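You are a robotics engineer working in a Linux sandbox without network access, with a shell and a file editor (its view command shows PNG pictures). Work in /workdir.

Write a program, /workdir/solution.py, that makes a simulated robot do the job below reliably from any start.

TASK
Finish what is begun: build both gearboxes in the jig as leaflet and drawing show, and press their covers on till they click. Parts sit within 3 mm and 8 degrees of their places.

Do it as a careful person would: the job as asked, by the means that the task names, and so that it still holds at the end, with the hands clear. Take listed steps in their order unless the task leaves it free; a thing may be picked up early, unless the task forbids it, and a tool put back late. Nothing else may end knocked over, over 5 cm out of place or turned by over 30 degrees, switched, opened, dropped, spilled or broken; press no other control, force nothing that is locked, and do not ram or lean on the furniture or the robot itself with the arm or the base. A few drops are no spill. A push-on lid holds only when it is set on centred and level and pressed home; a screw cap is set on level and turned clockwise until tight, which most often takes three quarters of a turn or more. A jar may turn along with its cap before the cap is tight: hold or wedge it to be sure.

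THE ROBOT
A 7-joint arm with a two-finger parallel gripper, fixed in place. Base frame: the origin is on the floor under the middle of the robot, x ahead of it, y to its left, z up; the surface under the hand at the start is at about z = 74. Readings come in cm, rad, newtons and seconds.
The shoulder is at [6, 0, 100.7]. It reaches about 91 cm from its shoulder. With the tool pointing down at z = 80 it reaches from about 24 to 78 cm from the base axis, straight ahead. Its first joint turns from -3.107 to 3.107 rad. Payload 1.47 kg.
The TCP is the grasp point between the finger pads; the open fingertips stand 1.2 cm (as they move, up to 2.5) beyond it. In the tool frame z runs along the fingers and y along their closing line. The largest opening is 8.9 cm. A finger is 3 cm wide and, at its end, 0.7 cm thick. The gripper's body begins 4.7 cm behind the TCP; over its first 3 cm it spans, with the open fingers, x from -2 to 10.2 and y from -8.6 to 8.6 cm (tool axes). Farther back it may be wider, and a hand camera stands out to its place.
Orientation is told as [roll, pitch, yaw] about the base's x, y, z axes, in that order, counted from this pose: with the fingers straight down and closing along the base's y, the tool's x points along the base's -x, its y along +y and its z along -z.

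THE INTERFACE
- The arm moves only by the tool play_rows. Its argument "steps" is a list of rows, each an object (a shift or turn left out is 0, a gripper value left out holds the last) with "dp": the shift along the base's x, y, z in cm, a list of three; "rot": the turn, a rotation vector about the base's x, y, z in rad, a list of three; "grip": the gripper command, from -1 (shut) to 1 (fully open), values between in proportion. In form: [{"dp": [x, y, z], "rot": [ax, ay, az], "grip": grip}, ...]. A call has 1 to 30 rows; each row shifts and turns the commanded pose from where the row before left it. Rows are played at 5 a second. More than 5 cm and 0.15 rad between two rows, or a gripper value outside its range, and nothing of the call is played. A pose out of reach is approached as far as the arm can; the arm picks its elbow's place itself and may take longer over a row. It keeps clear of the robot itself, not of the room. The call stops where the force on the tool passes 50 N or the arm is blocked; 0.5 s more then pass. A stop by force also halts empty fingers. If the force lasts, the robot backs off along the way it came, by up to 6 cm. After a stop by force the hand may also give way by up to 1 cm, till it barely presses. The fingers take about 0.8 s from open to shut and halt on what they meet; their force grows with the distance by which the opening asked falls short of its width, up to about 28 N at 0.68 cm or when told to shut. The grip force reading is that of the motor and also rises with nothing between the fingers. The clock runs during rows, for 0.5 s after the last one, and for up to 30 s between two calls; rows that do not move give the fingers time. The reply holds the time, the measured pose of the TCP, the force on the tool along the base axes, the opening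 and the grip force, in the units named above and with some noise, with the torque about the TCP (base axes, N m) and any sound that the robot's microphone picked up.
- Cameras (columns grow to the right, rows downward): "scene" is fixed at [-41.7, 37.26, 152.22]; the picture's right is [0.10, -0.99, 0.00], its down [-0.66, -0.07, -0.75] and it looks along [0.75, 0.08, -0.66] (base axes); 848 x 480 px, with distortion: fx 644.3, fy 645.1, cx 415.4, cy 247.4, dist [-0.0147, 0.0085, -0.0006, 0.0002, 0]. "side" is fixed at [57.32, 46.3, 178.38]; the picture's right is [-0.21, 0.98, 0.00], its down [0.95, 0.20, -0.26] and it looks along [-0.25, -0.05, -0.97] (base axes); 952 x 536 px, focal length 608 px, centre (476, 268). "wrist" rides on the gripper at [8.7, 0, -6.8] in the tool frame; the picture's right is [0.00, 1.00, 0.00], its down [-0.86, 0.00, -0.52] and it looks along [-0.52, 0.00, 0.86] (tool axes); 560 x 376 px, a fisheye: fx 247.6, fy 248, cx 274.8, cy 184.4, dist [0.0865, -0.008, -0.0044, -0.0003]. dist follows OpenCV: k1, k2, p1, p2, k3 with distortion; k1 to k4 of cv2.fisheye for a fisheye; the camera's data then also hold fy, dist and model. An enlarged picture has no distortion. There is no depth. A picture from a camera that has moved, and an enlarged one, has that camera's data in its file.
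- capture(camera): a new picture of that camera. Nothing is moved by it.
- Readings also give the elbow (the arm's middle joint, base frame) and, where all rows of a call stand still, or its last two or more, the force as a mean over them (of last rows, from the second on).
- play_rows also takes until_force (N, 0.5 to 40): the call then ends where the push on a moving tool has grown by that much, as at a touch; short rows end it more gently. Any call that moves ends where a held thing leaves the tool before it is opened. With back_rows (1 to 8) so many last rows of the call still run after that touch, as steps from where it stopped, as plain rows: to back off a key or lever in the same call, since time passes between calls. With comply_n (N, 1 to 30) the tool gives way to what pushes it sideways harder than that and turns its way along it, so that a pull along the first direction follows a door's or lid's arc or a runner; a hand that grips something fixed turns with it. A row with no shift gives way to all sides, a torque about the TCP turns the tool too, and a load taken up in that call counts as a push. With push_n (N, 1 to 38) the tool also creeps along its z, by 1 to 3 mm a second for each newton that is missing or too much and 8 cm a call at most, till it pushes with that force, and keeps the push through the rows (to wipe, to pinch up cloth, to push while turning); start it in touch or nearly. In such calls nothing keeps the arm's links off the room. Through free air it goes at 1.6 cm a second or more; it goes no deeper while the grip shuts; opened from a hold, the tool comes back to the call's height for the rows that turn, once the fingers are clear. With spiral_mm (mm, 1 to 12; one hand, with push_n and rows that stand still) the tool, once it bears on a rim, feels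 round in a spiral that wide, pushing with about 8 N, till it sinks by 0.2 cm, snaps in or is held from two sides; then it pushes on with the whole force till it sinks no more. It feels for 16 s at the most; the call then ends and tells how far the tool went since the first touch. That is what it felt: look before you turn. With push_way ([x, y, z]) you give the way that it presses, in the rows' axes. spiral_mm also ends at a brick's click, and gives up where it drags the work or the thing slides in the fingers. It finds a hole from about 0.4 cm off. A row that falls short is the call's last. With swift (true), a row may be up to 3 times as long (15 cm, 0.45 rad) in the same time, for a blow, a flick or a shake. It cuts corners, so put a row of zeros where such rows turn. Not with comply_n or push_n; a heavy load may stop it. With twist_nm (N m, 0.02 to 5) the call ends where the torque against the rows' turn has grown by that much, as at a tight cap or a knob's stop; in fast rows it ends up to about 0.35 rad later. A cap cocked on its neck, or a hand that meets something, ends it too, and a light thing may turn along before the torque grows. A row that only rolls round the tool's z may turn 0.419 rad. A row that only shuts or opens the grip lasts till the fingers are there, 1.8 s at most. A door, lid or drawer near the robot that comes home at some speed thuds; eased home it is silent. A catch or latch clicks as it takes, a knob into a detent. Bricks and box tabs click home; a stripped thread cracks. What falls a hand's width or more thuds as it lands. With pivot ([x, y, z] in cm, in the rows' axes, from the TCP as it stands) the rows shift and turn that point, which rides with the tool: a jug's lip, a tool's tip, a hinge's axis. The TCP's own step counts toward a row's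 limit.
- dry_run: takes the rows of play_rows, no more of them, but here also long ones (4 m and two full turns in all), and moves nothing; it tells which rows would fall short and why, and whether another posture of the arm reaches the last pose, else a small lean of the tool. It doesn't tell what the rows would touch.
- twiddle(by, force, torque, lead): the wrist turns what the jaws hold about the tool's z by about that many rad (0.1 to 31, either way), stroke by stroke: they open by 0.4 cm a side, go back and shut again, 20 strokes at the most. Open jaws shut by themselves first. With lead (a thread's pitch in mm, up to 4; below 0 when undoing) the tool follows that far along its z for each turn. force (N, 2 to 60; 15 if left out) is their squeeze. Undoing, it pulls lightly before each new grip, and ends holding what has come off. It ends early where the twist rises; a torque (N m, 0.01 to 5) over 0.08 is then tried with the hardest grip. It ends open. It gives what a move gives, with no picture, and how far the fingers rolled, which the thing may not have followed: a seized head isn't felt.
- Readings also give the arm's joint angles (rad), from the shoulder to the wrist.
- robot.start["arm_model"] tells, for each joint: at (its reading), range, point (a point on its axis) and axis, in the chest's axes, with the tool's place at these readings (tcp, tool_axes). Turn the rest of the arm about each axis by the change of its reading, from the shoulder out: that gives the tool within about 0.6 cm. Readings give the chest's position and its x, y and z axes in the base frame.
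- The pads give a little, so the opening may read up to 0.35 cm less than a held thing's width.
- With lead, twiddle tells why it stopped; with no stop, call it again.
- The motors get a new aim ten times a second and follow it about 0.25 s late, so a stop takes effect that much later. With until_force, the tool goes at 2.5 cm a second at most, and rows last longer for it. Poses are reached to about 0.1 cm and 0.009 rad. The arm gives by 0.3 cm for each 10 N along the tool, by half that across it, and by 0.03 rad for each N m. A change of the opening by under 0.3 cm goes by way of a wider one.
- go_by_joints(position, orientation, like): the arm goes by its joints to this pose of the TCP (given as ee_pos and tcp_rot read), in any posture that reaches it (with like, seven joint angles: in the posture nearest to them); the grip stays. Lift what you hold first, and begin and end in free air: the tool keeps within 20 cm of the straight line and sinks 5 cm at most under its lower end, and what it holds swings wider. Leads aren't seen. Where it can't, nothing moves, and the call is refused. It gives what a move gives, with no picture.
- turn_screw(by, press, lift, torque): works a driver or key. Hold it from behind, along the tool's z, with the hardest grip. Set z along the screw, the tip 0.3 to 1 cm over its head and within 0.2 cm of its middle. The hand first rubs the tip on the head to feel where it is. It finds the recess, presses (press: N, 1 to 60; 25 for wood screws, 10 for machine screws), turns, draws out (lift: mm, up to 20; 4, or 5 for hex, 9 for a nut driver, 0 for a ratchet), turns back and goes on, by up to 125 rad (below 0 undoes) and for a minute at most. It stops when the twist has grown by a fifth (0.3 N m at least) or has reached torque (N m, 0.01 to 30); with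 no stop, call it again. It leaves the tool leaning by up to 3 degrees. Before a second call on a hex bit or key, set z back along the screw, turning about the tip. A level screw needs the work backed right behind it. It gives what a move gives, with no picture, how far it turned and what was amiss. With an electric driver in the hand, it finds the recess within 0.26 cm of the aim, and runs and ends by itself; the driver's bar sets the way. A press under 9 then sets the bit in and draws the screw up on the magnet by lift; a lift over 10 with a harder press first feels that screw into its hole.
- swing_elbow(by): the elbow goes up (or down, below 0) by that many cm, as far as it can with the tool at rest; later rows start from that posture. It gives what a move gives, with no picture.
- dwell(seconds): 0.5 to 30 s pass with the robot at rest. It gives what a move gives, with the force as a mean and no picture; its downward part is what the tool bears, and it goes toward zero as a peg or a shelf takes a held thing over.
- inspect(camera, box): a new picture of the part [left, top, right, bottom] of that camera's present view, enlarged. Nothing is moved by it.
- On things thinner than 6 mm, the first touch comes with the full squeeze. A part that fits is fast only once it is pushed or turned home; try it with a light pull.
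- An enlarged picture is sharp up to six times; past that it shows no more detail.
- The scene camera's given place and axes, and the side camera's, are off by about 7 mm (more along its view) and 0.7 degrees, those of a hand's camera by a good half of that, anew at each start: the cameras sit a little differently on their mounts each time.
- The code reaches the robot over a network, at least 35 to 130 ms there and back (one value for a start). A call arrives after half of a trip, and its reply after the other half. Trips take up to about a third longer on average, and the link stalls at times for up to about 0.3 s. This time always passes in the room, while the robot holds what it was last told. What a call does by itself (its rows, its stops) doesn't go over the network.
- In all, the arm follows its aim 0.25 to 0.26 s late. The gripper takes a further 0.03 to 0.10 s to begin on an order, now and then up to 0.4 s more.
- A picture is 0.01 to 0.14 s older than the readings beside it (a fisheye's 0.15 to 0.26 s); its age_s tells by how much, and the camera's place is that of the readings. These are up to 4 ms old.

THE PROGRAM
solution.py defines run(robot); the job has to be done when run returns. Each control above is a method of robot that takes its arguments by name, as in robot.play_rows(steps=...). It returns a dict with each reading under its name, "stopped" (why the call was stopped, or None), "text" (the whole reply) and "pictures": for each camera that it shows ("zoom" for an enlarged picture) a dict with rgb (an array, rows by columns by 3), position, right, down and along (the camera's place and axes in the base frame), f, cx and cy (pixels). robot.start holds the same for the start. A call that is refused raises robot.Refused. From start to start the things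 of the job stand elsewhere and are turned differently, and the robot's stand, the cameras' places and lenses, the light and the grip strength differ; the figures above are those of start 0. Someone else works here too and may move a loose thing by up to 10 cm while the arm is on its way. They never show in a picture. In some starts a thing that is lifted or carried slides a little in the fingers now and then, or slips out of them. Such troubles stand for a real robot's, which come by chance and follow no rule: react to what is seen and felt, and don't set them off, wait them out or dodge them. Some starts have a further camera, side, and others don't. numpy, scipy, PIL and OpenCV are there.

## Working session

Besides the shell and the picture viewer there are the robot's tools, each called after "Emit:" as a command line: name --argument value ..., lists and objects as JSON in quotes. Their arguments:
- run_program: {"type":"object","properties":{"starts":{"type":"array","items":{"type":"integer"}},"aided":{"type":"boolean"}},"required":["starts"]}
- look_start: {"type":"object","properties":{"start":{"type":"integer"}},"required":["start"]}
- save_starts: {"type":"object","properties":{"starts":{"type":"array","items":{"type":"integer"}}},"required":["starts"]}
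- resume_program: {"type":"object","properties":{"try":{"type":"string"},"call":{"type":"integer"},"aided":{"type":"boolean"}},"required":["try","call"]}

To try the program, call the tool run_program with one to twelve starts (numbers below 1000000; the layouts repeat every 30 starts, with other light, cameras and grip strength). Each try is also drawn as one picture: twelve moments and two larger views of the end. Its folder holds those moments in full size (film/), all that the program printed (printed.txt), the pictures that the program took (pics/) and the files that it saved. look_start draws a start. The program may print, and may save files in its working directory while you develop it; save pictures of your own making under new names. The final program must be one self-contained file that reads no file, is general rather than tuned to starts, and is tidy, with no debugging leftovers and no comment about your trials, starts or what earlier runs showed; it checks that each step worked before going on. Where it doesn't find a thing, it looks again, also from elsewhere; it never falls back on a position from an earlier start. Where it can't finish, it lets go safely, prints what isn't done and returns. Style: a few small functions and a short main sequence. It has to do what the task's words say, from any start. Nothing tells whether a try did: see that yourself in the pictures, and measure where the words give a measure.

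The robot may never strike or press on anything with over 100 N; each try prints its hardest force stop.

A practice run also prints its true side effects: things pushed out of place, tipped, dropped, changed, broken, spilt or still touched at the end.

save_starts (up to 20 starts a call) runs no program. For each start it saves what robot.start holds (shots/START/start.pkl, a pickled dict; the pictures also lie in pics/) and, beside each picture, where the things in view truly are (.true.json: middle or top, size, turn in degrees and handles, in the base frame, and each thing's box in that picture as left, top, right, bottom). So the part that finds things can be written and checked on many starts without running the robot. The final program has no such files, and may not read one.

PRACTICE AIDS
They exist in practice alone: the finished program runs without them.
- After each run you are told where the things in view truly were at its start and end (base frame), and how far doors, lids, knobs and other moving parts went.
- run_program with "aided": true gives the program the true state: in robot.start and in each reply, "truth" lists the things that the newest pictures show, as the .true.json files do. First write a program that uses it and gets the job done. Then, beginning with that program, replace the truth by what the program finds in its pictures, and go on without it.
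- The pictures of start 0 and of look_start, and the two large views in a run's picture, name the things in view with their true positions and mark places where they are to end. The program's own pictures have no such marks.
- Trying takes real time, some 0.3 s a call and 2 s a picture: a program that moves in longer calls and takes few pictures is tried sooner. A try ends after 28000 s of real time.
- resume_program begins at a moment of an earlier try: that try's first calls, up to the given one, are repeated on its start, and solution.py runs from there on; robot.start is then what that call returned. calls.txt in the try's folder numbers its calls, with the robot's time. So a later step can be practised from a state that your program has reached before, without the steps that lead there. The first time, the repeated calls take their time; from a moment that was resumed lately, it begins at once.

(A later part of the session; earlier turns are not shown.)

Emit:
run_program --starts '[0,1,3,4,6,7,10,15,16,22]' --aided true

```text
start 0: the program ran to its end; ended at 1402 s after 836 calls; force stops 0; side effects: none; picture: runs/020_start0/film.png
truly, at the start (base frame, cm): housing half middle [36.0, 37.2, 75.4], turned -45.0 degrees; can motor middle [13.8, 33.8, 74.8], turned 77.0 degrees; crown wheel middle [18.9, 59.7, 75.6], turned -45.0 degrees; stop pawl middle [22.0, 56.6, 75.5], turned -45.0 degrees; step wheel middle [25.1, 53.5, 75.6], turned -45.0 degrees; cam wheel middle [28.2, 50.4, 75.6], turned -45.0 degrees; slide rack middle [20.3, 36.7, 74.3], turned -49.0 degrees; housing half middle [32.8, 34.1, 75.4], turned -45.0 degrees; can motor middle [39.3, 17.6, 74.8], turned -145.0 degrees; crown wheel middle [15.4, 56.2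, 75.6], turned -45.0 degrees; stop pawl middle [18.5, 53.1, 75.5], turned -45.0 degrees; step wheel middle [21.6, 50.0, 75.6], turned -45.0 degrees; cam wheel middle [24.7, 46.9, 75.6], turned -45.0 degrees; slide rack middle [37.4, 44.1, 74.3], turned -121.0 degrees; housing cover middle [26.6, 26.8, 74.5], turned -8.0 degrees; housing cover middle [44.6, 6.4, 74.5], turned -58.0 degrees
truly, at the end (base frame, cm): housing half middle [36.0, 37.1, 75.4], turned -45.0 degrees; can motor middle [30.0, 36.9, 75.9], turned -48.0 degrees; crown wheel middle [34.8, 38.3, 75.8], turned -47.0 degrees; stop pawl middle [36.2, 36.9, 75.7], turned -44.0 degrees; step wheel middle [32.3, 34.7, 75.8], turned -44.0 degrees; cam wheel middle [36.9, 36.3, 75.8], turned -44.0 degrees; slide rack middle [20.3, 36.7, 74.3], turned -49.0 degrees; housing half middle [32.8, 34.2, 75.4], turned -45.0 degrees; can motor middle [33.2, 39.8, 75.9], turned -45.0 degrees; crown wheel middle [31.5, 35.3, 75.8], turned 136.0 degrees; stop pawl middle [33.0, 34.0, 75.7], turned -45.0 degrees; step wheel middle [35.5, 37.6, 75.8], turned -45.0 degrees; cam wheel middle [33.7, 33.3, 75.8], turned -45.0 degrees; slide rack middle [39.0, 34.0, 75.4], turned -43.0 degrees; housing cover middle [26.6, 26.8, 74.5], turned -8.0 degrees; housing cover middle [44.6, 6.4, 74.5], turned -58.0 degrees
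Stopped, as a rack couldn't be brought to its seat. Not done: rack 1, rack 2, cover 1, cover 2

start 1: the program ran to its end; ended at 375 s after 207 calls; force stops 0; side effects: none; picture: runs/020_start1/film.png
truly, at the start (base frame, cm): housing half middle [50.1, 23.1, 75.4], turned -45.0 degrees; can motor middle [48.9, 34.5, 74.8], turned 88.0 degrees; crown wheel middle [33.0, 45.6, 75.6], turned -45.0 degrees; stop pawl middle [36.1, 42.5, 75.5], turned -45.0 degrees; step wheel middle [39.3, 39.4, 75.6], turned -45.0 degrees; cam wheel middle [42.4, 36.3, 75.6], turned -45.0 degrees; slide rack middle [30.1, 27.0, 74.3], turned -97.0 degrees; housing half middle [47.0, 20.0, 75.4], turned -45.0 degrees; can motor middle [58.7, 20.8, 74.8], turned -33.0 degrees; crown wheel middle [29.5, 42.1, 75.6], turned -45.0 degrees; stop pawl middle [32.6, 39.0, 75.5], turned -45.0 degrees; step wheel middle [35.7, 35.8, 75.6], turned -45.0 degrees; cam wheel middle [38.8, 32.7, 75.6], turned -45.0 degrees; slide rack middle [50.1, 8.0, 74.3], turned 166.0 degrees; housing cover middle [64.0, 10.6, 74.5], turned -126.0 degrees; housing cover middle [39.1, 12.9, 74.5], turned 178.0 degrees
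truly, at the end (base frame, cm): housing half middle [50.1, 23.0, 75.4], turned -45.0 degrees; can motor middle [47.4, 25.6, 75.9], turned -45.0 degrees; crown wheel middle [33.0, 45.6, 75.6], turned -45.0 degrees; stop pawl middle [36.1, 42.5, 75.5], turned -45.0 degrees; step wheel middle [39.3, 39.4, 75.6], turned -45.0 degrees; cam wheel middle [42.4, 36.3, 75.6], turned -45.0 degrees; slide rack middle [30.1, 27.0, 74.3], turned -97.0 degrees; housing half middle [47.0, 20.0, 75.4], turned -45.0 degrees; can motor middle [58.7, 20.8, 74.8], turned -33.0 degrees; crown wheel middle [29.5, 42.1, 75.6], turned -45.0 degrees; stop pawl middle [32.6, 39.0, 75.5], turned -45.0 degrees; step wheel middle [35.7, 35.8, 75.6], turned -45.0 degrees; cam wheel middle [38.8, 32.7, 75.6], turned -45.0 degrees; slide rack middle [50.1, 8.0, 74.3], turned 166.0 degrees; housing cover middle [64.0, 10.6, 74.5], turned -126.0 degrees; housing cover middle [39.1, 12.9, 74.5], turned 178.0 degrees
Stopped, as a motor wasn't found. Not done: motor 2, crown wheel 1, crown wheel 2, stop pawl 1, stop pawl 2, step wheel 1, step wheel 2, cam wheel 1, cam wheel 2, rack 1, rack 2, cover 1, cover 2

start 3: the program ran to its end; ended at 1347 s after 848 calls; force stops 0; side effects: none; picture: runs/020_start3/film.png
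truly, at the start (base frame, cm): housing half middle [46.8, -9.1, 75.4], turned -90.0 degrees; can motor middle [39.8, 10.6, 74.8], turned 126.0 degrees; crown wheel middle [50.6, 18.9, 75.6], turned -90.0 degrees; stop pawl middle [50.6, 14.5, 75.5], turned -90.0 degrees; step wheel middle [50.6, 10.1, 75.6], turned -90.0 degrees; cam wheel middle [50.6, 5.7, 75.6], turned -90.0 degrees; slide rack middle [39.9, -33.9, 74.3], turned -178.0 degrees; housing half middle [42.4, -9.1, 75.4], turned -90.0 degrees; can motor middle [50.9, 0.2, 74.8], turned -122.0 degrees; crown wheel middle [45.6, 18.9, 75.6], turned -90.0 degrees; stop pawl middle [45.6, 14.5, 75.5], turned -90.0 degrees; step wheel middle [45.6, 10.1, 75.6], turned -90.0 degrees; cam wheel middle [45.6, 5.7, 75.6], turned -90.0 degrees; slide rack middle [34.3, -25.7, 74.3], turned 5.0 degrees; housing cover middle [32.2, -15.4, 74.5], turned 125.0 degrees; housing cover middle [35.7, 1.4, 74.5], turned 63.0 degrees
truly, at the end (base frame, cm): housing half middle [46.9, -9.1, 75.4], turned -90.0 degrees; can motor middle [46.9, -5.3, 75.9], turned -90.0 degrees; crown wheel middle [46.8, -7.4, 75.8], turned -90.0 degrees; stop pawl middle [42.4, -9.5, 75.7], turned -90.0 degrees; step wheel middle [42.4, -8.5, 75.8], turned -91.0 degrees; cam wheel middle [42.4, -10.5, 75.8], turned -90.0 degrees; slide rack middle [42.4, -13.5, 75.4], turned -90.0 degrees; housing half middle [42.4, -9.2, 75.4], turned -90.0 degrees; can motor middle [42.4, -5.5, 75.9], turned -90.0 degrees; crown wheel middle [42.4, -7.5, 75.8], turned 90.0 degrees; stop pawl middle [46.9, -9.4, 75.7], turned -90.0 degrees; step wheel middle [46.9, -8.4, 75.8], turned -90.0 degrees; cam wheel middle [46.8, -10.4, 75.8], turned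 -90.0 degrees; slide rack middle [46.9, -13.4, 75.4], turned -90.0 degrees; housing cover middle [42.4, -9.2, 76.5], turned -90.0 degrees; housing cover middle [46.9, -9.1, 76.5], turned -90.0 degrees
Both gearboxes are built, and their covers have clicked on.

start 4: the program ran to its end; ended at 375 s after 227 calls; force stops 0; side effects: none; picture: runs/020_start4/film.png
truly, at the start (base frame, cm): housing half middle [46.8, -9.1, 75.4], turned -90.0 degrees; can motor middle [45.6, 25.0, 74.8], turned -118.0 degrees; crown wheel middle [50.6, 18.9, 75.6], turned -90.0 degrees; stop pawl middle [50.6, 14.5, 75.5], turned -90.0 degrees; step wheel middle [50.6, 10.1, 75.6], turned -90.0 degrees; cam wheel middle [50.6, 5.7, 75.6], turned -90.0 degrees; slide rack middle [53.3, -39.9, 74.3], turned -114.0 degrees; housing half middle [42.4, -9.1, 75.4], turned -90.0 degrees; can motor middle [56.9, 7.7, 74.8], turned -153.0 degrees; crown wheel middle [45.6, 18.9, 75.6], turned -90.0 degrees; stop pawl middle [45.6, 14.5, 75.5], turned -90.0 degrees; step wheel middle [45.6, 10.1, 75.6], turned -90.0 degrees; cam wheel middle [45.6, 5.7, 75.6], turned -90.0 degrees; slide rack middle [33.1, -37.7, 74.3], turned 6.0 degrees; housing cover middle [42.6, -22.8, 74.5], turned 152.0 degrees; housing cover middle [54.1, -19.4, 74.5], turned 70.0 degrees
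truly, at the end (base frame, cm): housing half middle [46.8, -9.1, 75.4], turned -90.0 degrees; can motor middle [45.6, 25.0, 74.8], turned -118.0 degrees; crown wheel middle [50.6, 18.9, 75.6], turned -90.0 degrees; stop pawl middle [50.6, 14.5, 75.5], turned -90.0 degrees; step wheel middle [50.6, 10.1, 75.6], turned -90.0 degrees; cam wheel middle [50.6, 5.7, 75.6], turned -90.0 degrees; slide rack middle [53.3, -39.9, 74.3], turned -114.0 degrees; housing half middle [42.4, -9.1, 75.4], turned -90.0 degrees; can motor middle [46.7, -5.2, 75.9], turned -91.0 degrees; crown wheel middle [45.6, 18.9, 75.6], turned -90.0 degrees; stop pawl middle [45.6, 14.5, 75.5], turned -90.0 degrees; step wheel middle [45.6, 10.1, 75.6], turned -90.0 degrees; cam wheel middle [45.6, 5.7, 75.6], turned -90.0 degrees; slide rack middle [33.1, -37.7, 74.3], turned 6.0 degrees; housing cover middle [42.6, -22.8, 74.5], turned 152.0 degrees; housing cover middle [54.1, -19.4, 74.5], turned 70.0 degrees
Stopped, as a motor wasn't found. Not done: motor 2, crown wheel 1, crown wheel 2, stop pawl 1, stop pawl 2, step wheel 1, step wheel 2, cam wheel 1, cam wheel 2, rack 1, rack 2, cover 1, cover 2

start 6: the program ran to its end; ended at 1063 s after 510 calls; force stops 0; side effects: none; picture: runs/020_start6/film.png
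truly, at the start (base frame, cm): housing half middle [57.2, 30.2, 75.4], turned -45.0 degrees; can motor middle [32.6, 59.0, 74.8], turned 113.0 degrees; crown wheel middle [40.1, 52.7, 75.6], turned -45.0 degrees; stop pawl middle [43.2, 49.6, 75.5], turned -45.0 degrees; step wheel middle [46.3, 46.4, 75.6], turned -45.0 degrees; cam wheel middle [49.4, 43.3, 75.6], turned -45.0 degrees; slide rack middle [44.5, 34.7, 74.3], turned 141.0 degrees; housing half middle [54.0, 27.0, 75.4], turned -45.0 degrees; can motor middle [61.3, 12.6, 74.8], turned 66.0 degrees; crown wheel middle [36.6, 49.1, 75.6], turned -45.0 degrees; stop pawl middle [39.7, 46.0, 75.5], turned -45.0 degrees; step wheel middle [42.8, 42.9, 75.6], turned -45.0 degrees; cam wheel middle [45.9, 39.8, 75.6], turned -45.0 degrees; slide rack middle [55.6, 5.0, 74.3], turned -7.0 degrees; housing cover middle [62.5, 34.2, 74.5], turned 143.0 degrees; housing cover middle [80.7, 9.1, 74.5], turned 8.0 degrees
truly, at the end (base frame, cm): housing half middle [57.2, 30.2, 75.4], turned -45.0 degrees; can motor middle [32.6, 59.0, 74.8], turned 113.0 degrees; crown wheel middle [40.1, 52.7, 75.6], turned -45.0 degrees; stop pawl middle [43.2, 49.6, 75.5], turned -45.0 degrees; step wheel middle [46.3, 46.4, 75.6], turned -45.0 degrees; cam wheel middle [49.4, 43.3, 75.6], turned -45.0 degrees; slide rack middle [44.5, 34.7, 74.3], turned 141.0 degrees; housing half middle [54.0, 27.0, 75.4], turned -45.0 degrees; can motor middle [61.3, 12.6, 74.8], turned 66.0 degrees; crown wheel middle [36.6, 49.1, 75.6], turned -45.0 degrees; stop pawl middle [39.7, 46.0, 75.5], turned -45.0 degrees; step wheel middle [42.8, 42.9, 75.6], turned -45.0 degrees; cam wheel middle [45.9, 39.8, 75.6], turned -45.0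 degrees; slide rack middle [55.6, 5.0, 74.3], turned -7.0 degrees; housing cover middle [62.5, 34.2, 74.5], turned 143.0 degrees; housing cover middle [80.7, 9.1, 74.5], turned 8.0 degrees
Stopped, as a motor couldn't be brought to its seat. Not done: motor 1, motor 2, crown wheel 1, crown wheel 2, stop pawl 1, stop pawl 2, step wheel 1, step wheel 2, cam wheel 1, cam wheel 2, rack 1, rack 2, cover 1, cover 2

start 7: the program ran to its end; ended at 711 s after 364 calls; force stops 0; side effects: none; picture: runs/020_start7/film.png
truly, at the start (base frame, cm): housing half middle [57.2, 30.2, 75.4], turned -45.0 degrees; can motor middle [39.5, 24.6, 74.8], turned -45.0 degrees; crown wheel middle [40.1, 52.7, 75.6], turned -45.0 degrees; stop pawl middle [43.2, 49.6, 75.5], turned -45.0 degrees; step wheel middle [46.3, 46.5, 75.6], turned -45.0 degrees; cam wheel middle [49.4, 43.3, 75.6], turned -45.0 degrees; slide rack middle [53.0, 38.7, 74.3], turned -170.0 degrees; housing half middle [54.0, 27.1, 75.4], turned -45.0 degrees; can motor middle [46.5, 26.8, 74.8], turned -29.0 degrees; crown wheel middle [36.6, 49.1, 75.6], turned -45.0 degrees; stop pawl middle [39.7, 46.0, 75.5], turned -45.0 degrees; step wheel middle [42.8, 42.9, 75.6], turned -45.0 degrees; cam wheel middle [45.9, 39.8, 75.6], turned -45.0 degrees; slide rack middle [50.7, 22.0, 74.3], turned 22.0 degrees; housing cover middle [72.1, 13.0, 74.5], turned -139.0 degrees; housing cover middle [52.0, 13.8, 74.5], turned -113.0 degrees
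truly, at the end (base frame, cm): housing half middle [57.3, 30.1, 75.4], turned -44.0 degrees; can motor middle [40.2, 32.4, 74.8], turned -42.0 degrees; crown wheel middle [40.1, 52.7, 75.6], turned -45.0 degrees; stop pawl middle [43.2, 49.6, 75.5], turned -45.0 degrees; step wheel middle [46.3, 46.5, 75.6], turned -45.0 degrees; cam wheel middle [49.5, 43.5, 75.6], turned -45.0 degrees; slide rack middle [53.0, 38.7, 74.3], turned -170.0 degrees; housing half middle [54.0, 27.1, 75.4], turned -45.0 degrees; can motor middle [46.5, 26.8, 74.8], turned -29.0 degrees; crown wheel middle [33.2, 59.7, 74.5], turned 41.0 degrees; stop pawl middle [39.7, 46.0, 75.5], turned -45.0 degrees; step wheel middle [42.8, 42.9, 75.6], turned -45.0 degrees; cam wheel middle [45.9, 39.8, 75.6], turned -45.0 degrees; slide rack middle [50.7, 22.0, 74.3], turned 22.0 degrees; housing cover middle [72.1, 13.0, 74.5], turned -139.0 degrees; housing cover middle [52.0, 13.8, 74.5], turned -113.0 degrees
Stopped, as a motor couldn't be brought to its seat. Not done: motor 1, motor 2, crown wheel 1, crown wheel 2, stop pawl 1, stop pawl 2, step wheel 1, step wheel 2, cam wheel 1, cam wheel 2, rack 1, rack 2, cover 1, cover 2

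start 10: the program ran to its end; ended at 1241 s after 720 calls; force stops 0; side effects: none; picture: runs/020_start10/film.png
truly, at the start (base frame, cm): housing half middle [39.5, 33.7, 75.4], turned -45.0 degrees; can motor middle [38.5, 41.3, 74.8], turned 31.0 degrees; crown wheel middle [22.4, 56.2, 75.6], turned -45.0 degrees; stop pawl middle [25.5, 53.1, 75.5], turned -45.0 degrees; step wheel middle [28.6, 50.0, 75.6], turned -45.0 degrees; cam wheel middle [31.8, 46.9, 75.6], turned -45.0 degrees; slide rack middle [49.0, 34.1, 74.3], turned 108.0 degrees; housing half middle [36.4, 30.6, 75.4], turned -45.0 degrees; can motor middle [30.1, 28.4, 74.8], turned -101.0 degrees; crown wheel middle [18.9, 52.7, 75.6], turned -45.0 degrees; stop pawl middle [22.0, 49.6, 75.5], turned -45.0 degrees; step wheel middle [25.1, 46.5, 75.6], turned -45.0 degrees; cam wheel middle [28.2, 43.3, 75.6], turned -45.0 degrees; slide rack middle [28.0, 21.6, 74.3], turned -99.0 degrees; housing cover middle [42.2, 14.7, 74.5], turned -142.0 degrees; housing cover middle [52.8, 21.9, 74.5], turned -28.0 degrees
truly, at the end (base frame, cm): housing half middle [39.6, 33.5, 75.4], turned -45.0 degrees; can motor middle [36.8, 36.2, 75.9], turned -48.0 degrees; crown wheel middle [38.3, 34.7, 75.8], turned 136.0 degrees; stop pawl middle [39.7, 33.4, 75.7], turned -44.0 degrees; step wheel middle [35.8, 31.1, 75.8], turned -44.0 degrees; cam wheel middle [40.5, 32.7, 75.8], turned -43.0 degrees; slide rack middle [43.0, 30.7, 75.7], turned -45.0 degrees; housing half middle [36.3, 30.6, 75.4], turned -45.0 degrees; can motor middle [33.6, 33.3, 75.9], turned -45.0 degrees; crown wheel middle [35.1, 31.8, 75.8], turned -43.0 degrees; stop pawl middle [36.5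, 30.3, 75.7], turned -43.0 degrees; step wheel middle [39.0, 34.0, 75.8], turned -46.0 degrees; cam wheel middle [37.2, 29.6, 75.8], turned -43.0 degrees; slide rack middle [28.0, 21.6, 74.3], turned -99.0 degrees; housing cover middle [42.2, 14.7, 74.5], turned -142.0 degrees; housing cover middle [52.8, 21.9, 74.5], turned -28.0 degrees
Stopped, as a rack couldn't be brought to its seat. Not done: rack 1, rack 2, cover 1, cover 2

start 15: the program ran to its end; ended at 1450 s after 895 calls; force stops 0; side effects: none; picture: runs/020_start15/film.png
truly, at the start (base frame, cm): housing half middle [53.6, 33.7, 75.4], turned -45.0 degrees; can motor middle [49.2, 51.4, 74.8], turned -156.0 degrees; crown wheel middle [36.6, 56.2, 75.6], turned -45.0 degrees; stop pawl middle [39.7, 53.1, 75.5], turned -45.0 degrees; step wheel middle [42.8, 50.0, 75.6], turned -45.0 degrees; cam wheel middle [45.9, 46.9, 75.6], turned -45.0 degrees; slide rack middle [51.3, 10.4, 74.3], turned -142.0 degrees; housing half middle [50.5, 30.6, 75.4], turned -45.0 degrees; can motor middle [28.0, 34.6, 74.8], turned -40.0 degrees; crown wheel middle [33.0, 52.7, 75.6], turned -45.0 degrees; stop pawl middle [36.1, 49.6, 75.5], turned -45.0 degrees; step wheel middle [39.3, 46.4, 75.6], turned -45.0 degrees; cam wheel middle [42.4, 43.3, 75.6], turned -45.0 degrees; slide rack middle [51.0, 24.0, 74.3], turned -35.0 degrees; housing cover middle [62.5, 20.5, 74.5], turned -137.0 degrees; housing cover middle [69.6, 0.5, 74.5], turned -78.0 degrees
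truly, at the end (base frame, cm): housing half middle [53.9, 33.6, 75.4], turned -45.0 degrees; can motor middle [51.2, 36.3, 75.9], turned -45.0 degrees; crown wheel middle [52.7, 34.8, 75.8], turned -45.0 degrees; stop pawl middle [54.1, 33.4, 75.7], turned -45.0 degrees; step wheel middle [50.0, 31.1, 75.8], turned -45.0 degrees; cam wheel middle [51.4, 29.6, 75.8], turned -45.0 degrees; slide rack middle [53.7, 27.3, 75.4], turned -45.0 degrees; housing half middle [50.5, 30.5, 75.4], turned -45.0 degrees; can motor middle [47.8, 33.3, 75.9], turned -45.0 degrees; crown wheel middle [49.3, 31.8, 75.8], turned -45.0 degrees; stop pawl middle [50.7, 30.4, 75.7], turned -45.0 degrees; step wheel middle [53.4, 34.1, 75.8], turned -45.0 degrees; cam wheel middle [54.8, 32.7, 75.8], turned -45.0 degrees; slide rack middle [57.0, 30.5, 75.4], turned -45.0 degrees; housing cover middle [53.9, 33.6, 76.5], turned -45.0 degrees; housing cover middle [50.5, 30.5, 76.5], turned -45.0 degrees
Both gearboxes are built, and their covers have clicked on.

start 16: the program ran to its end; ended at 1143 s after 689 calls; force stops 0; side effects: none; picture: runs/020_start16/film.png
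truly, at the start (base frame, cm): housing half middle [57.2, 30.2, 75.4], turned -45.0 degrees; can motor middle [49.1, 35.9, 74.8], turned 55.0 degrees; crown wheel middle [40.1, 52.7, 75.6], turned -45.0 degrees; stop pawl middle [43.2, 49.6, 75.5], turned -45.0 degrees; step wheel middle [46.3, 46.4, 75.6], turned -45.0 degrees; cam wheel middle [49.4, 43.3, 75.6], turned -45.0 degrees; slide rack middle [75.3, 1.0, 74.3], turned 174.0 degrees; housing half middle [54.0, 27.0, 75.4], turned -45.0 degrees; can motor middle [48.0, 19.9, 74.8], turned -166.0 degrees; crown wheel middle [36.6, 49.1, 75.6], turned -45.0 degrees; stop pawl middle [39.7, 46.0, 75.5], turned -45.0 degrees; step wheel middle [42.8, 42.9, 75.6], turned -45.0 degrees; cam wheel middle [45.9, 39.8, 75.6], turned -45.0 degrees; slide rack middle [71.4, 23.3, 74.3], turned -47.0 degrees; housing cover middle [60.1, 12.6, 74.5], turned -88.0 degrees; housing cover middle [74.6, 7.8, 74.5], turned -138.0 degrees
truly, at the end (base frame, cm): housing half middle [57.4, 30.1, 75.4], turned -45.0 degrees; can motor middle [54.7, 32.8, 75.9], turned -44.0 degrees; crown wheel middle [56.3, 31.3, 75.8], turned -45.0 degrees; stop pawl middle [54.5, 26.8, 75.7], turned -45.0 degrees; step wheel middle [53.8, 27.5, 75.8], turned -45.0 degrees; cam wheel middle [58.3, 29.1, 75.8], turned -45.0 degrees; slide rack middle [60.5, 27.1, 75.4], turned -45.0 degrees; housing half middle [54.3, 27.0, 75.4], turned -45.0 degrees; can motor middle [51.6, 29.7, 75.9], turned -45.0 degrees; crown wheel middle [53.1, 28.2, 75.8], turned -45.0 degrees; stop pawl middle [57.6, 29.9, 75.7], turned -45.0 degrees; step wheel middle [56.9, 30.6, 75.8], turned -45.0 degrees; cam wheel middle [55.2, 26.0, 75.8], turned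 -45.0 degrees; slide rack middle [57.4, 23.8, 75.4], turned -45.0 degrees; housing cover middle [54.3, 27.0, 76.5], turned -45.0 degrees; housing cover middle [57.4, 30.1, 76.5], turned -45.0 degrees
Both gearboxes are built, and their covers have clicked on.

start 22: the program ran to its end; ended at 404 s after 242 calls; force stops 0; side effects: none; picture: runs/020_start22/film.png
truly, at the start (base frame, cm): housing half middle [43.0, 44.3, 75.4], turned -45.0 degrees; can motor middle [18.9, 78.0, 74.8], turned -81.0 degrees; crown wheel middle [26.0, 66.8, 75.6], turned -45.0 degrees; stop pawl middle [29.1, 63.7, 75.5], turned -45.0 degrees; step wheel middle [32.2, 60.6, 75.6], turned -45.0 degrees; cam wheel middle [35.3, 57.5, 75.6], turned -45.0 degrees; slide rack middle [44.6, 56.1, 74.3], turned 134.0 degrees; housing half middle [39.9, 41.2, 75.4], turned -45.0 degrees; can motor middle [51.7, 32.2, 74.8], turned 122.0 degrees; crown wheel middle [22.4, 63.3, 75.6], turned -45.0 degrees; stop pawl middle [25.5, 60.2, 75.5], turned -45.0 degrees; step wheel middle [28.6, 57.1, 75.6], turned -45.0 degrees; cam wheel middle [31.8, 53.9, 75.6], turned -45.0 degrees; slide rack middle [51.1, 48.4, 74.3], turned -111.0 degrees; housing cover middle [69.2, 25.1, 74.5], turned 82.0 degrees; housing cover middle [38.7, 30.3, 74.5], turned 152.0 degrees
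truly, at the end (base frame, cm): housing half middle [43.0, 44.3, 75.4], turned -45.0 degrees; can motor middle [40.2, 47.0, 75.9], turned -46.0 degrees; crown wheel middle [26.0, 66.8, 75.6], turned -45.0 degrees; stop pawl middle [29.1, 63.7, 75.5], turned -45.0 degrees; step wheel middle [32.2, 60.6, 75.6], turned -45.0 degrees; cam wheel middle [35.3, 57.5, 75.6], turned -45.0 degrees; slide rack middle [44.6, 56.1, 74.3], turned 134.0 degrees; housing half middle [39.9, 41.2, 75.4], turned -45.0 degrees; can motor middle [51.7, 32.2, 74.8], turned 122.0 degrees; crown wheel middle [22.4, 63.3, 75.6], turned -45.0 degrees; stop pawl middle [25.5, 60.2, 75.5], turned -45.0 degrees; step wheel middle [28.6, 57.1, 75.6], turned -45.0 degrees; cam wheel middle [31.8, 53.9, 75.6], turned -45.0 degrees; slide rack middle [51.1, 48.4, 74.3], turned -111.0 degrees; housing cover middle [69.2, 25.1, 74.5], turned 82.0 degrees; housing cover middle [38.7, 30.3, 74.5], turned 152.0 degrees
Stopped, as a motor wasn't found. Not done: motor 2, crown wheel 1, crown wheel 2, stop pawl 1, stop pawl 2, step wheel 1, step wheel 2, cam wheel 1, cam wheel 2, rack 1, rack 2, cover 1, cover 2
```

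```bash
cd /workdir; python3 dev/brief.py runs/020_*
```

```text
== 020_start0 [836 1402s] end 296 Stopped, as a rack couldn't be brought to its seat. Not done
    moto0 108:rubT[0.01,0.04] | moto1 135:touch 158:rubT[0.01,0.02] | crow1 252:rubF[0.18,0.01] 276:rubF[0.17,0.02] 297:rubF[0.15,0.02] 306:stage 314:PICK FAILED 343:rubF[0.17,0.03] 363:rubF[0.14,0.02] 383:rubF[0.18,0.01] 392:stage | step0 558:rubT[0.02,0.02] | step1 613:rubT[0.02,0.01] | rack0 693:stage 726:DROPPED 726:sweep 763:NO MOVE 772:NO MOVE 781:NO MOVE 790:ERR0.4 790:NO MOVE 799:NO MOVE 808:NO MOVE 817:NO MOVE 826:NO MOVE 835:NO MOVE
== 020_start1 [207 375s] end 126 Stopped, as a motor wasn't found. Not done: motor 2, crown w
    init: 66 LOST moto | moto1 97:sweep 110:NONE 119:NONE 128:NONE 128:sweep 144:sweep 177:NONE 186:NONE 186:sweep
== 020_start10 [720 1241s] end 309 Stopped, as a rack couldn't be brought to its seat. Not done
    moto0 83:touch 98:touch 98:rubF[] 107:stage 142:touch | moto1 169:PICK FAILED 178:NONE 178:sweep 182:sweep | crow0 281:rubT[0.04,0.02] | stop1 419:rubT[0.02,0.02] | step0 474:rubT[0.03,0.02] | rack0 629:ERR0.4 629:NO MOVE 638:ERR0.4 638:NO MOVE 647:ERR0.4 647:NO MOVE 656:ERR0.4 656:NO MOVE 665:ERR0.4 665:NO MOVE 674:ERR0.4 674:NO MOVE 683:ERR0.4 683:NO MOVE 692:ERR0.4 692:NO MOVE 701:ERR0.4 701:NO MOVE 710:ERR0.4 710:NO MOVE 719:NO MOVE
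== 020_start15 [895 1450s] end 246 Both gearboxes are built, and their covers have clicked on.
    init: 64 LOST moto moto | moto0 64:sweep 68:sweep 84:sweep 117:stage 153:touch 165:stage 171:PICK FAILED 180:stage 190:touch 191:touch 237:rubT[0.03,0.01] | moto1 246:sweep 250:sweep 266:sweep 290:sweep | crow1 423:rubT[0.02,0.0] | stop0 483:rubT[0.02,0.03] | stop1 543:rubT[0.01,0.02] | step0 595:rubT[0.01,0.02] | step1 648:rubT[0.02,0.01] | cam0 706:rubT[0.01,0.02] | rack0 756:stage
== 020_start16 [689 1143s] end 195 Both gearboxes are built, and their covers have clicked on.
    init: 64 LOST moto | moto0 73:stage 146:rubT[0.0,0.02] | moto1 155:sweep 168:NONE 188:touch 200:stage 208:touch 209:touch 256:rubT[-0.01,0.0] | step0 452:rubT[0.03,0.03]
== 020_start22 [242 404s] end 119 Stopped, as a motor wasn't found. Not done: motor 2, crown w
    init: 64 LOST moto moto | moto0 64:sweep 68:sweep 84:sweep 117:stage | moto1 168:sweep 172:sweep 188:sweep 221:NONE 221:sweep
== 020_start3 [848 1347s] end 215 Both gearboxes are built, and their covers have clicked on.
    init: 68 LOST moto | moto0 77:stage | moto1 122:sweep 126:sweep 142:sweep 175:stage 207:touch | crow1 285:stage | stop1 411:rubT[0.01,0.02] | cam1 568:rubF[0.16,0.02] 587:rubF[0.14,0.01] 608:rubF[0.18,0.01] 617:stage | rack1 708:NONE 708:sweep 712:sweep 730:sweep
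== 020_start4 [227 375s] end 103 Stopped, as a motor wasn't found. Not done: motor 2, crown w
    init: 64 LOST moto moto | moto0 64:sweep 68:sweep 84:sweep 117:stage | moto1 162:sweep 166:sweep 182:sweep 208:sweep
== 020_start6 [510 1063s] end 301 Stopped, as a motor couldn't be brought to its seat. Not don
    init: 93 LOST moto | moto0 102:NONE 102:sweep 106:sweep 122:sweep 155:ERR9.4 164:PICK FAILED 173:NONE 173:sweep 186:ERR9.4 194:PICK FAILED 203:NONE 203:sweep 216:ERR9.5 225:PICK FAILED 234:NONE 234:sweep 247:ERR9.5 256:PICK FAILED 265:NONE 265:sweep 278:ERR9.5
== 020_start7 [364 711s] end 210 Stopped, as a motor couldn't be brought to its seat. Not don
    init: 66 LOST moto | moto0 106:stage 121:PICK FAILED 130:stage 138:PICK FAILED 150:touch 160:rubF[0.54,0.01] 169:stage 193:stage 237:touch 251:stage 265:touch 309:rubF[0.61,0.03] 333:rubF[0.4,0.04] 342:stage
```

```bash
cd /workdir && wc -l src/*.py && cat src/10_base.py src/15_models.py
```

```text
  273 src/10_base.py
  115 src/15_models.py
   83 src/20_calibrate.py
  131 src/30_fit.py
  248 src/40_bench.py
  109 src/50_plan.py
  156 src/60_job.py
 1115 total
"""Builds both slide gearboxes in the jig, in the leaflet's order, and presses their covers on.

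Lengths are in cm, angles in rad. A fixture's frame has x along the gearbox (from the motor to the
rack), y away from the robot and z up. The hand's frame is the base frame while the tool points
down unturned: the camera is on its -x side and the fingers close along its y.
"""
import contextlib
import itertools
from dataclasses import dataclass

import cv2
import numpy as np
from scipy import ndimage
from scipy.optimize import least_squares, minimize
from scipy.spatial import ConvexHull
from scipy.spatial.transform import Rotation

UP = np.array([0.0, 0.0, 1.0])
SHOULDER = np.array([6.0, 0.0, 100.7])
TABLE_Z = 74.0
FULL_OPENING = 8.9

CRUISE_Z = 80.5
ATTEMPTS = 12


class Trouble(Exception):
    """A step can't be finished."""


# ---------------------------------------------------------------- poses and pictures

class Pose:
    """A rigid placement: origin p and axes R."""

    def __init__(self, p=(0, 0, 0), R=np.eye(3)):
        self.p, self.R = np.array(p, float), R

    @staticmethod
    def of(x=0.0, y=0.0, z=0.0, roll=0.0, pitch=0.0, yaw=0.0):
        return Pose((x, y, z), Rotation.from_euler("xyz", (roll, pitch, yaw)).as_matrix())

    def __call__(self, points):
        return np.asarray(points, float) @ self.R.T + self.p

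    def __matmul__(self, other):
        return Pose(self(other.p), self.R @ other.R)

    def inverse(self):
        return Pose(-self.p @ self.R, self.R.T)

    def shifted(self, by):
        return Pose(self.p + by, self.R)

    def at_height(self, z):
        return Pose((*self.p[:2], z), self.R)

    def nudged(self, by):
        """Shifted by by[:3] and turned about its origin by by[3:], both in base axes."""
        return Pose(self.p + by[:3], Rotation.from_rotvec(by[3:]).as_matrix() @ self.R)

    def minus(self, other):
        """The nudge that leads from other to this pose."""
        return np.r_[self.p - other.p, Rotation.from_matrix(self.R @ other.R.T).as_rotvec()]

    def backed(self, by):
        """Shifted along its own z."""
        return self.shifted(by * self.R[:, 2])

    @property
    def yaw(self):
        return np.arctan2(self.R[1, 0] - self.R[0, 1], self.R[0, 0] + self.R[1, 1])


class View:
    """A picture with its camera; fix corrects the camera's given place on its mount."""

    def __init__(self, picture, fix=Pose()):
        self.picture, self.rgb = picture, picture["rgb"]
        axes = np.array([picture[k] for k in ("right", "down", "along")]).T
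        self.camera = Pose(picture["position"], Rotation.from_matrix(axes).as_matrix()) @ fix
        self.focal = np.array([picture["f"], picture.get("fy", picture["f"])])
        self.centre = np.array([picture["cx"], picture["cy"]])

    def project(self, points):
        q = (points - self.camera.p) @ self.camera.R
        if self.picture.get("model") != "fisheye":
            return self.centre + self.focal * q[..., :2] / np.maximum(q[..., 2:], 1e-3)
        radius = np.hypot(q[..., :1], q[..., 1:2]) + 1e-9
        angle = np.arctan2(radius, q[..., 2:])
        angle = angle * np.polyval([*self.picture["dist"][::-1], 1], np.minimum(angle, 1.4) ** 2)
        return self.centre + self.focal * q[..., :2] * angle / radius

    def sample(self, points, image=None):
        """The picture's values at a grid of points; zero outside the picture."""
        image = self.rgb.astype(np.float32) if image is None else image
        return cv2.remap(image, self.project(points).astype(np.float32), None, cv2.INTER_LINEAR)


class Sheet:
    """A grid of points on the x-y plane of a frame, to draw pictures to scale on."""

    def __init__(self, frame, size, step):
        self.frame, self.step = frame, step
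        x, y = (np.arange(-round(s / 2 / step), round(s / 2 / step) + 1) * step for s in size)
        self.corner = np.array([x[0], y[0]])
        self.points = frame(np.dstack([*np.meshgrid(x, y), np.zeros((len(y), len(x)))]))

    def pose(self, cell, turn=0.0):
        return self.frame @ Pose.of(*(self.corner + np.array(cell) * self.step), yaw=turn)

    def cells(self, points):
        return ((points - self.frame.p) @ self.frame.R[:, :2] - self.corner) / self.step

    def read(self, values, points):
        """Of the values that the cells hold, those under the points."""
        cells = np.clip(self.cells(points).round().astype(int), 0, np.subtract(values.shape[::-1], 1))
        return values[cells[..., 1], cells[..., 0]]


def blueness(rgb):
    return np.log((rgb[..., 2] + 4) / (rgb[..., 0] + 4))


def outlines(mask):
    return cv2.findContours(mask.astype(np.uint8), cv2.RETR_EXTERNAL, cv2.CHAIN_APPROX_NONE)[0]


def long_box(outline):
    """Middle, length, width and direction of the smallest rectangle round an outline."""
    middle, (length, width), turn = cv2.minAreaRect(outline)
    if length < width:
        length, width, turn = width, length, turn + 90
    return middle, length, width, np.radians(turn)


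# ---------------------------------------------------------------- the hand

def tip_depth(opening):
    """How far the fingertips stand below the TCP at this opening."""
    return 5.5 * np.sqrt(1 - (opening / 11 - 0.148) ** 2) - 3.0


def wrapped(angle):
    return (angle + np.pi) % (2 * np.pi) - np.pi


def bearing(pose):
    return np.arctan2(pose.p[1], pose.p[0] - SHOULDER[0])


def wrist_yaw(pose):
    """The pose's yaw, counted within the one full turn that the last joint has there."""
    return bearing(pose) - (bearing(pose) - pose.yaw) % (2 * np.pi)


def in_reach(pose):
    """Whether the arm is long enough for the pose, and the last joint is well off its ends."""
    wrist = pose.backed(24.7).p - SHOULDER
    return (np.linalg.norm(wrist) < 71 and np.hypot(*wrist[:2]) > 22
            and abs(bearing(pose) - wrist_yaw(pose) - np.pi) < 2.6)


def leaning(point, angle):
    """A frame at the point whose z leans toward the robot, so that a hand in it reaches farther."""
    way = np.cross(point - SHOULDER, UP)
    return Pose(point).nudged(np.r_[0, 0, 0, angle * way / np.linalg.norm(way)])


class Hand:
    """Moves the hand and takes its pictures."""

    def __init__(self, robot):
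        self.robot, self.reading = robot, robot.start
        self.opening, self.sounds = FULL_OPENING, []
        self.lens, self.fix = robot.start["pictures"]["wrist"], Pose()
        self.mount = self.pose.inverse() @ View(self.lens).camera
        self.take_stock()

    @property
    def pose(self):
        return Pose.of(*self.reading["ee_pos"], *self.reading["tcp_rot"])

    @property
    def width(self):
        return self.reading["grip_width"]

    def take_stock(self):
        """Takes the present pose as the one that the next row starts from."""
        joints, self.aim = self.reading["joint angles"], self.pose
        rough = bearing(self.aim) - np.pi - joints[6]
        self.yaw = rough + wrapped(self.aim.yaw - rough)

    def row(self, nudge=np.zeros(6)):
        grip = float(np.clip(2 * self.opening / FULL_OPENING - 1, -1, 1))
        return {"dp": nudge[:3].tolist(), "rot": nudge[3:].tolist(), "grip": grip}

    def play(self, rows, **options):
        """Plays rows; tells whether all of them ran."""
        for first in range(0, len(rows), 30):
            self.reading = self.robot.play_rows(steps=rows[first:first + 30], **options)
            self.sounds += [line for line in self.reading["text"].splitlines() if line.startswith("heard")]
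            if self.reading["stopped"] or "out of reach" in self.reading["text"]:
                self.take_stock()
                return False
        return True

    def rows_to(self, goal, step):
        """Rows along the straight line to goal, turning the way that the last joint allows."""
        start, first_yaw, last_yaw = self.aim, self.yaw, wrist_yaw(goal)
        leans = [Rotation.from_matrix(p.R @ Pose.of(yaw=-p.yaw).R).as_rotvec() for p in (start, goal)]
        turn = abs(last_yaw - first_yaw) + np.linalg.norm(leans[1] - leans[0])
        count = int(max(np.linalg.norm(goal.p - start.p) / step, turn / 0.14) - 1e-3) + 1
        rows = []
        for t in np.arange(1, count + 1) / count:
            self.yaw = first_yaw + t * (last_yaw - first_yaw)
            upright = Pose.of(*(start.p + t * (goal.p - start.p)), yaw=self.yaw)
            pose = upright.nudged(np.r_[0, 0, 0, leans[0] + t * (leans[1] - leans[0])])
            rows.append(self.row(pose.minus(self.aim)))
            self.aim = pose
        return rows

    def go(self, *poses, step=4.5, **options):
        """Goes through the poses with a short rest at each; tells whether nothing stopped it."""
        rows = []
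        for pose in poses:
            rows += self.rows_to(pose, step) + [self.row()]
        return self.play(rows, **options)

    def settle(self, goal, tolerance):
        """Comes down on goal again and again, till it is met within the tolerance (hand axes)."""
        for count in range(30):
            miss = self.pose.minus(goal)
            if (np.abs(miss[:3] @ goal.R) < np.multiply(tolerance, 1 + count / 20)).all():
                return True
            self.aim = self.aim.nudged(miss / (count + 2))
            if not self.play(self.rows_to(goal.backed(0.2), 1) + self.rows_to(goal, 1) + [self.row()] * 2):
                break
        return False

    def feel_to(self, goal, force, step=0.4):
        """Goes slowly to goal, stopping at a touch; tells whether it got there."""
        return self.go(goal, step=step, until_force=force) or np.linalg.norm(self.pose.p - goal.p) < 0.12

    def open_to(self, opening, rows=3):
        self.opening = opening
        self.play([self.row()] * rows)

    def unwind(self):
        """Brings the elbow back over the line from shoulder to hand."""
        pose = self.aim
        joints = [bearing(pose), 0, 0, 2, 0, 1, bearing(pose) - wrist_yaw(pose) - np.pi]
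        with contextlib.suppress(self.robot.Refused):
            self.reading = self.robot.go_by_joints(
                position=pose.p.tolist(), orientation=Rotation.from_matrix(pose.R).as_euler("xyz").tolist(), like=joints)
        self.take_stock()

    def look(self):
        self.reading = self.robot.dwell(seconds=1)
        return View(self.robot.capture(camera="wrist")["pictures"]["wrist"], self.fix)

    def zoom(self, points, rest=True):
        """An enlarged picture of the part of the hand camera's view that holds these points."""
        if rest:
            self.reading = self.robot.dwell(seconds=1)
        lens = View(self.lens)
        lens.camera = self.pose @ self.mount @ self.fix
        pixels = np.clip(lens.project(points), 0, lens.rgb.shape[1::-1])
        low, high = pixels.min(0), pixels.max(0)
        half = max(45, (high - low).max() / 2 + 4)
        box = np.r_[(low + high) / 2 - half, (low + high) / 2 + half]
        box = np.clip(box, 0, lens.rgb.shape[1::-1] * 2).astype(int).tolist()
        return View(self.robot.inspect(camera="wrist", box=box)["pictures"]["zoom"], self.fix)


# ---------------------------------------------------------------- the things

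def box(x, y, z):
    """The corners of a box, from its spans."""
    return np.array(list(itertools.product(x, y, z)), float)


def drum(diameter, span, axis=1, flats=9.0):
    """The corners of a cylinder round the x or y axis, perhaps cut flat above and below."""
    angles = np.linspace(0, 2 * np.pi, 16, endpoint=False)
    ring = diameter / 2 * np.c_[np.cos(angles), np.sin(angles)]
    ring[:, 1] = np.clip(ring[:, 1], -flats / 2, flats / 2)
    return np.vstack([np.insert(ring, axis, end, axis=1) for end in span])


def axle(*hub):
    return [("steel", drum(0.18, (-1.1, hub[0]))), ("steel", drum(0.18, (hub[1], 1.1)))]


def filled(corners, step):
    """Points all through a convex piece."""
    spans = [np.linspace(low, high, int((high - low) / step) + 2) for low, high in zip(corners.min(0), corners.max(0))]
    grid, faces = box(*spans), ConvexHull(corners).equations
    return np.vstack([corners, grid[(grid @ faces[:, :3].T + faces[:, 3]).max(1) < 1e-6]])


class Shape:
    """Convex pieces, each given by its colour and corners; the first is the most telling."""

    def __init__(self, *pieces):
        self.colours, self.pieces = zip(*pieces)
        self.corners = np.vstack(self.pieces)
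        self.splits = np.cumsum([len(piece) for piece in self.pieces])[:-1]
        self.middles = np.array([piece.mean(0) for piece in self.pieces])
        self.radius = np.linalg.norm(self.corners, axis=1).max()


@dataclass(eq=False)
class Kind:
    """A sort of part. Its frame is that of its seat, which is given in the housing's frame."""
    name: str
    shape: Shape
    seat: tuple
    tips: tuple = (0, 0, -0.55)    # where the fingertips hold it on the way to its seat
    width: float = 2.2             # how wide it is there
    rolls: tuple = range(-60, 61, 20)    # how it may come to lie, in degrees about its x
    pitches: tuple = (0,)                # and about its y
    on_axle: bool = True

    @property
    def round(self):
        return self.on_axle and len(self.pitches) == 1


@dataclass(eq=False)
class Part:
    """A part that is lost may lie anyhow; its pose is then where it was last known to be."""
    kind: Kind
    pose: Pose
    lost: bool = False


MOTOR = Kind("motor", Shape(
    ("blue", drum(2, (-1.5, -1), 0, 1.54)), ("blue", drum(0.9, (-1.68, -1.5), 0)),
    ("grey", drum(2, (-1, 1), 0, 1.54)), ("white", drum(0.55, (1.18, 1.62), 0))),
    (-3.83, 0, 1.85), (-0.3, 0, -0.25), 1.94, (0, 90), (0, -90), False)
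CROWN = Kind("crown wheel", Shape(
    ("green", drum(1.4, (0.34, 0.6))), ("green", drum(0.5, (-0.6, 0.34))), *axle(-0.6, 0.6)), (-1.73, 0, 1.8))
PAWL = Kind("stop pawl", Shape(
    ("white", box((-1.25, 1.15), (-0.5, -0.22), (-0.55, -0.25))), ("white", drum(0.52, (-0.5, 0.15))),
    ("white", drum(0.4, (0.15, 0.58))), *axle(-0.5, 0.58)), (0.23, 0, 1.8),
    rolls=range(-50, 51, 25), pitches=(0, 30, 90, 155, 180, 205, 270, 330))
STEP = Kind("step wheel", Shape(
    ("white", drum(1.3, (-0.1, 0.12))), ("white", drum(0.52, (0.12, 0.52))), *axle(-0.1, 0.52)), (-0.76, 0, 1.8))
CAM = Kind("cam wheel", Shape(
    ("yellow", drum(1.42, (0.2, 0.48))), ("yellow", drum(0.5, (-0.08, 0.2))), *axle(-0.08, 0.48)), (1.25, 0, 1.8))
RACK = Kind("rack", Shape(
    ("grey", box((-0.6, 1.9), (-0.075, 0.595), (-0.3, 0.15))), ("dark", box((-2.3, -0.6), (-0.075, 0.595), (-0.3, 0.15))),
    ("white", box((1.9, 2.3), (-0.05, 0.57), (-0.3, 0.15))), ("grey", box((1.15, 1.85), (-0.6, -0.075), (-0.3, 0.3)))),
    (4.31, 0, 1.4), (-0.6, 0.26, -0.15), 0.67, (0, 90, 180, 270), (0,), False)
COVER = Kind("cover", Shape(
    ("dark", box((-5.7, 2.08), (-1.3, 1.3), (-0.5, 0.5))), ("dark", box((2.08, 5.7), (-1, 1), (-0.5, 0.5)))),
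    (0, 0, 2.5), (-0.5, 0, -0.15), 2.6, (0, 90), (0,), False)
LEAFLET_ORDER = (MOTOR, CROWN, PAWL, STEP, CAM, RACK, COVER)

HOUSING = Shape(*[("housing", box(*spans)) for spans in (
    ((-5.58, 2.08), (-1.3, 1.3), (1.97, 2)), ((2.08, 5.7), (-1, 1), (1.07, 1.1)),
    ((-5.7, -5.58), (-1.3, -1.05), (1.97, 2)), ((-5.7, -5.58), (1.05, 1.3), (1.97, 2)),
    ((2.08, 5.7), (0.78, 1), (1.1, 2)), ((2.08, 4.6), (-1, -0.78), (1.1, 2)))])
NOTCH = 0.31
JIG_TOP = 2.0
POCKETS = (Pose.of(0, 2.2), Pose.of(0, -2.2))
JIG = Shape(*[("black", box((-5.8, 5.8), y, (1.9, JIG_TOP))) for y in ((0.85, 3.55), (-3.55, -0.85))],
            *[("table", box((-5.8, 5.8), y, (1.9, JIG_TOP))) for y in ((3.55, 4.3), (-0.85, 0.85), (-4.3, -3.55))],
            *[("table", box(x, (-4.3, 4.3), (1.9, JIG_TOP))) for x in ((5.8, 6.5), (-6.5, -5.8))],
            *[("dark", box(x, (-1.15, 1.15), (0, 0.3))) for x in ((6.5, 8.7), (-8.7, -6.5))])

TRAY_SIZE = (18.8, 11.0)
TRAY_TOP = 0.6
TRAY_SCREWS = box((-8.8, 8.8), (-4.9, 4.9), (0.7,))
FORKS = [Pose(spot) for spot in box((-6.6, -2.2, 2.2, 6.6), (-2.4, 2.6), (1.6,))]
TRAY = Shape(("blue", box((-9.4, 9.4), (-5.5, 5.5), (0, TRAY_TOP))),
             *[("blue", fork(box((-0.38, 0.38), y, (-1, 0.25)))) for fork in FORKS for y in ((0.72, 0.9), (-0.9, -0.72))])

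# Ranges of yellowness, greenness and brightness (logarithms, with the table's colour as the gauge).
COLOURS = {"table": ((0.13, 0.5), (-0.16, 0.04), (-2.0, 0.9)), "housing": ((-9, 0.22), (-9, 9), (-9, 9)),
           "white": ((-0.3, 0.13), (-0.1, 0.12), (-0.7, 9)), "steel": ((-0.35, 0.15), (-0.1, 0.15), (-1.1, 9)),
           "grey": ((-0.35, 0.14), (-0.1, 0.2), (-1.5, 9)), "dark": ((-0.35, 0.14), (-9, 9), (-9, 9)),
           "green": ((0.45, 9), (0.06, 9), (-1.6, 9)), "yellow": ((0.6, 9), (-0.3, 0.03), (-0.95, 9)),
           "blue": ((-9, -0.95), (-9, 9), (-9, 9)), "black": ((-0.5, 0.3), (-9, 9), (-9, -1.1))}
COLOUR_BLUR = np.array([0.05, 0.04, 0.25], np.float32)
TABLE_TINT = np.array([1.1, 1.03, 0.92], np.float32)
TONE_AXES = np.array([[0.5, -1, 1 / 3], [1, 1, 1 / 3], [-1.5, 0, 1 / 3]], np.float32)
```

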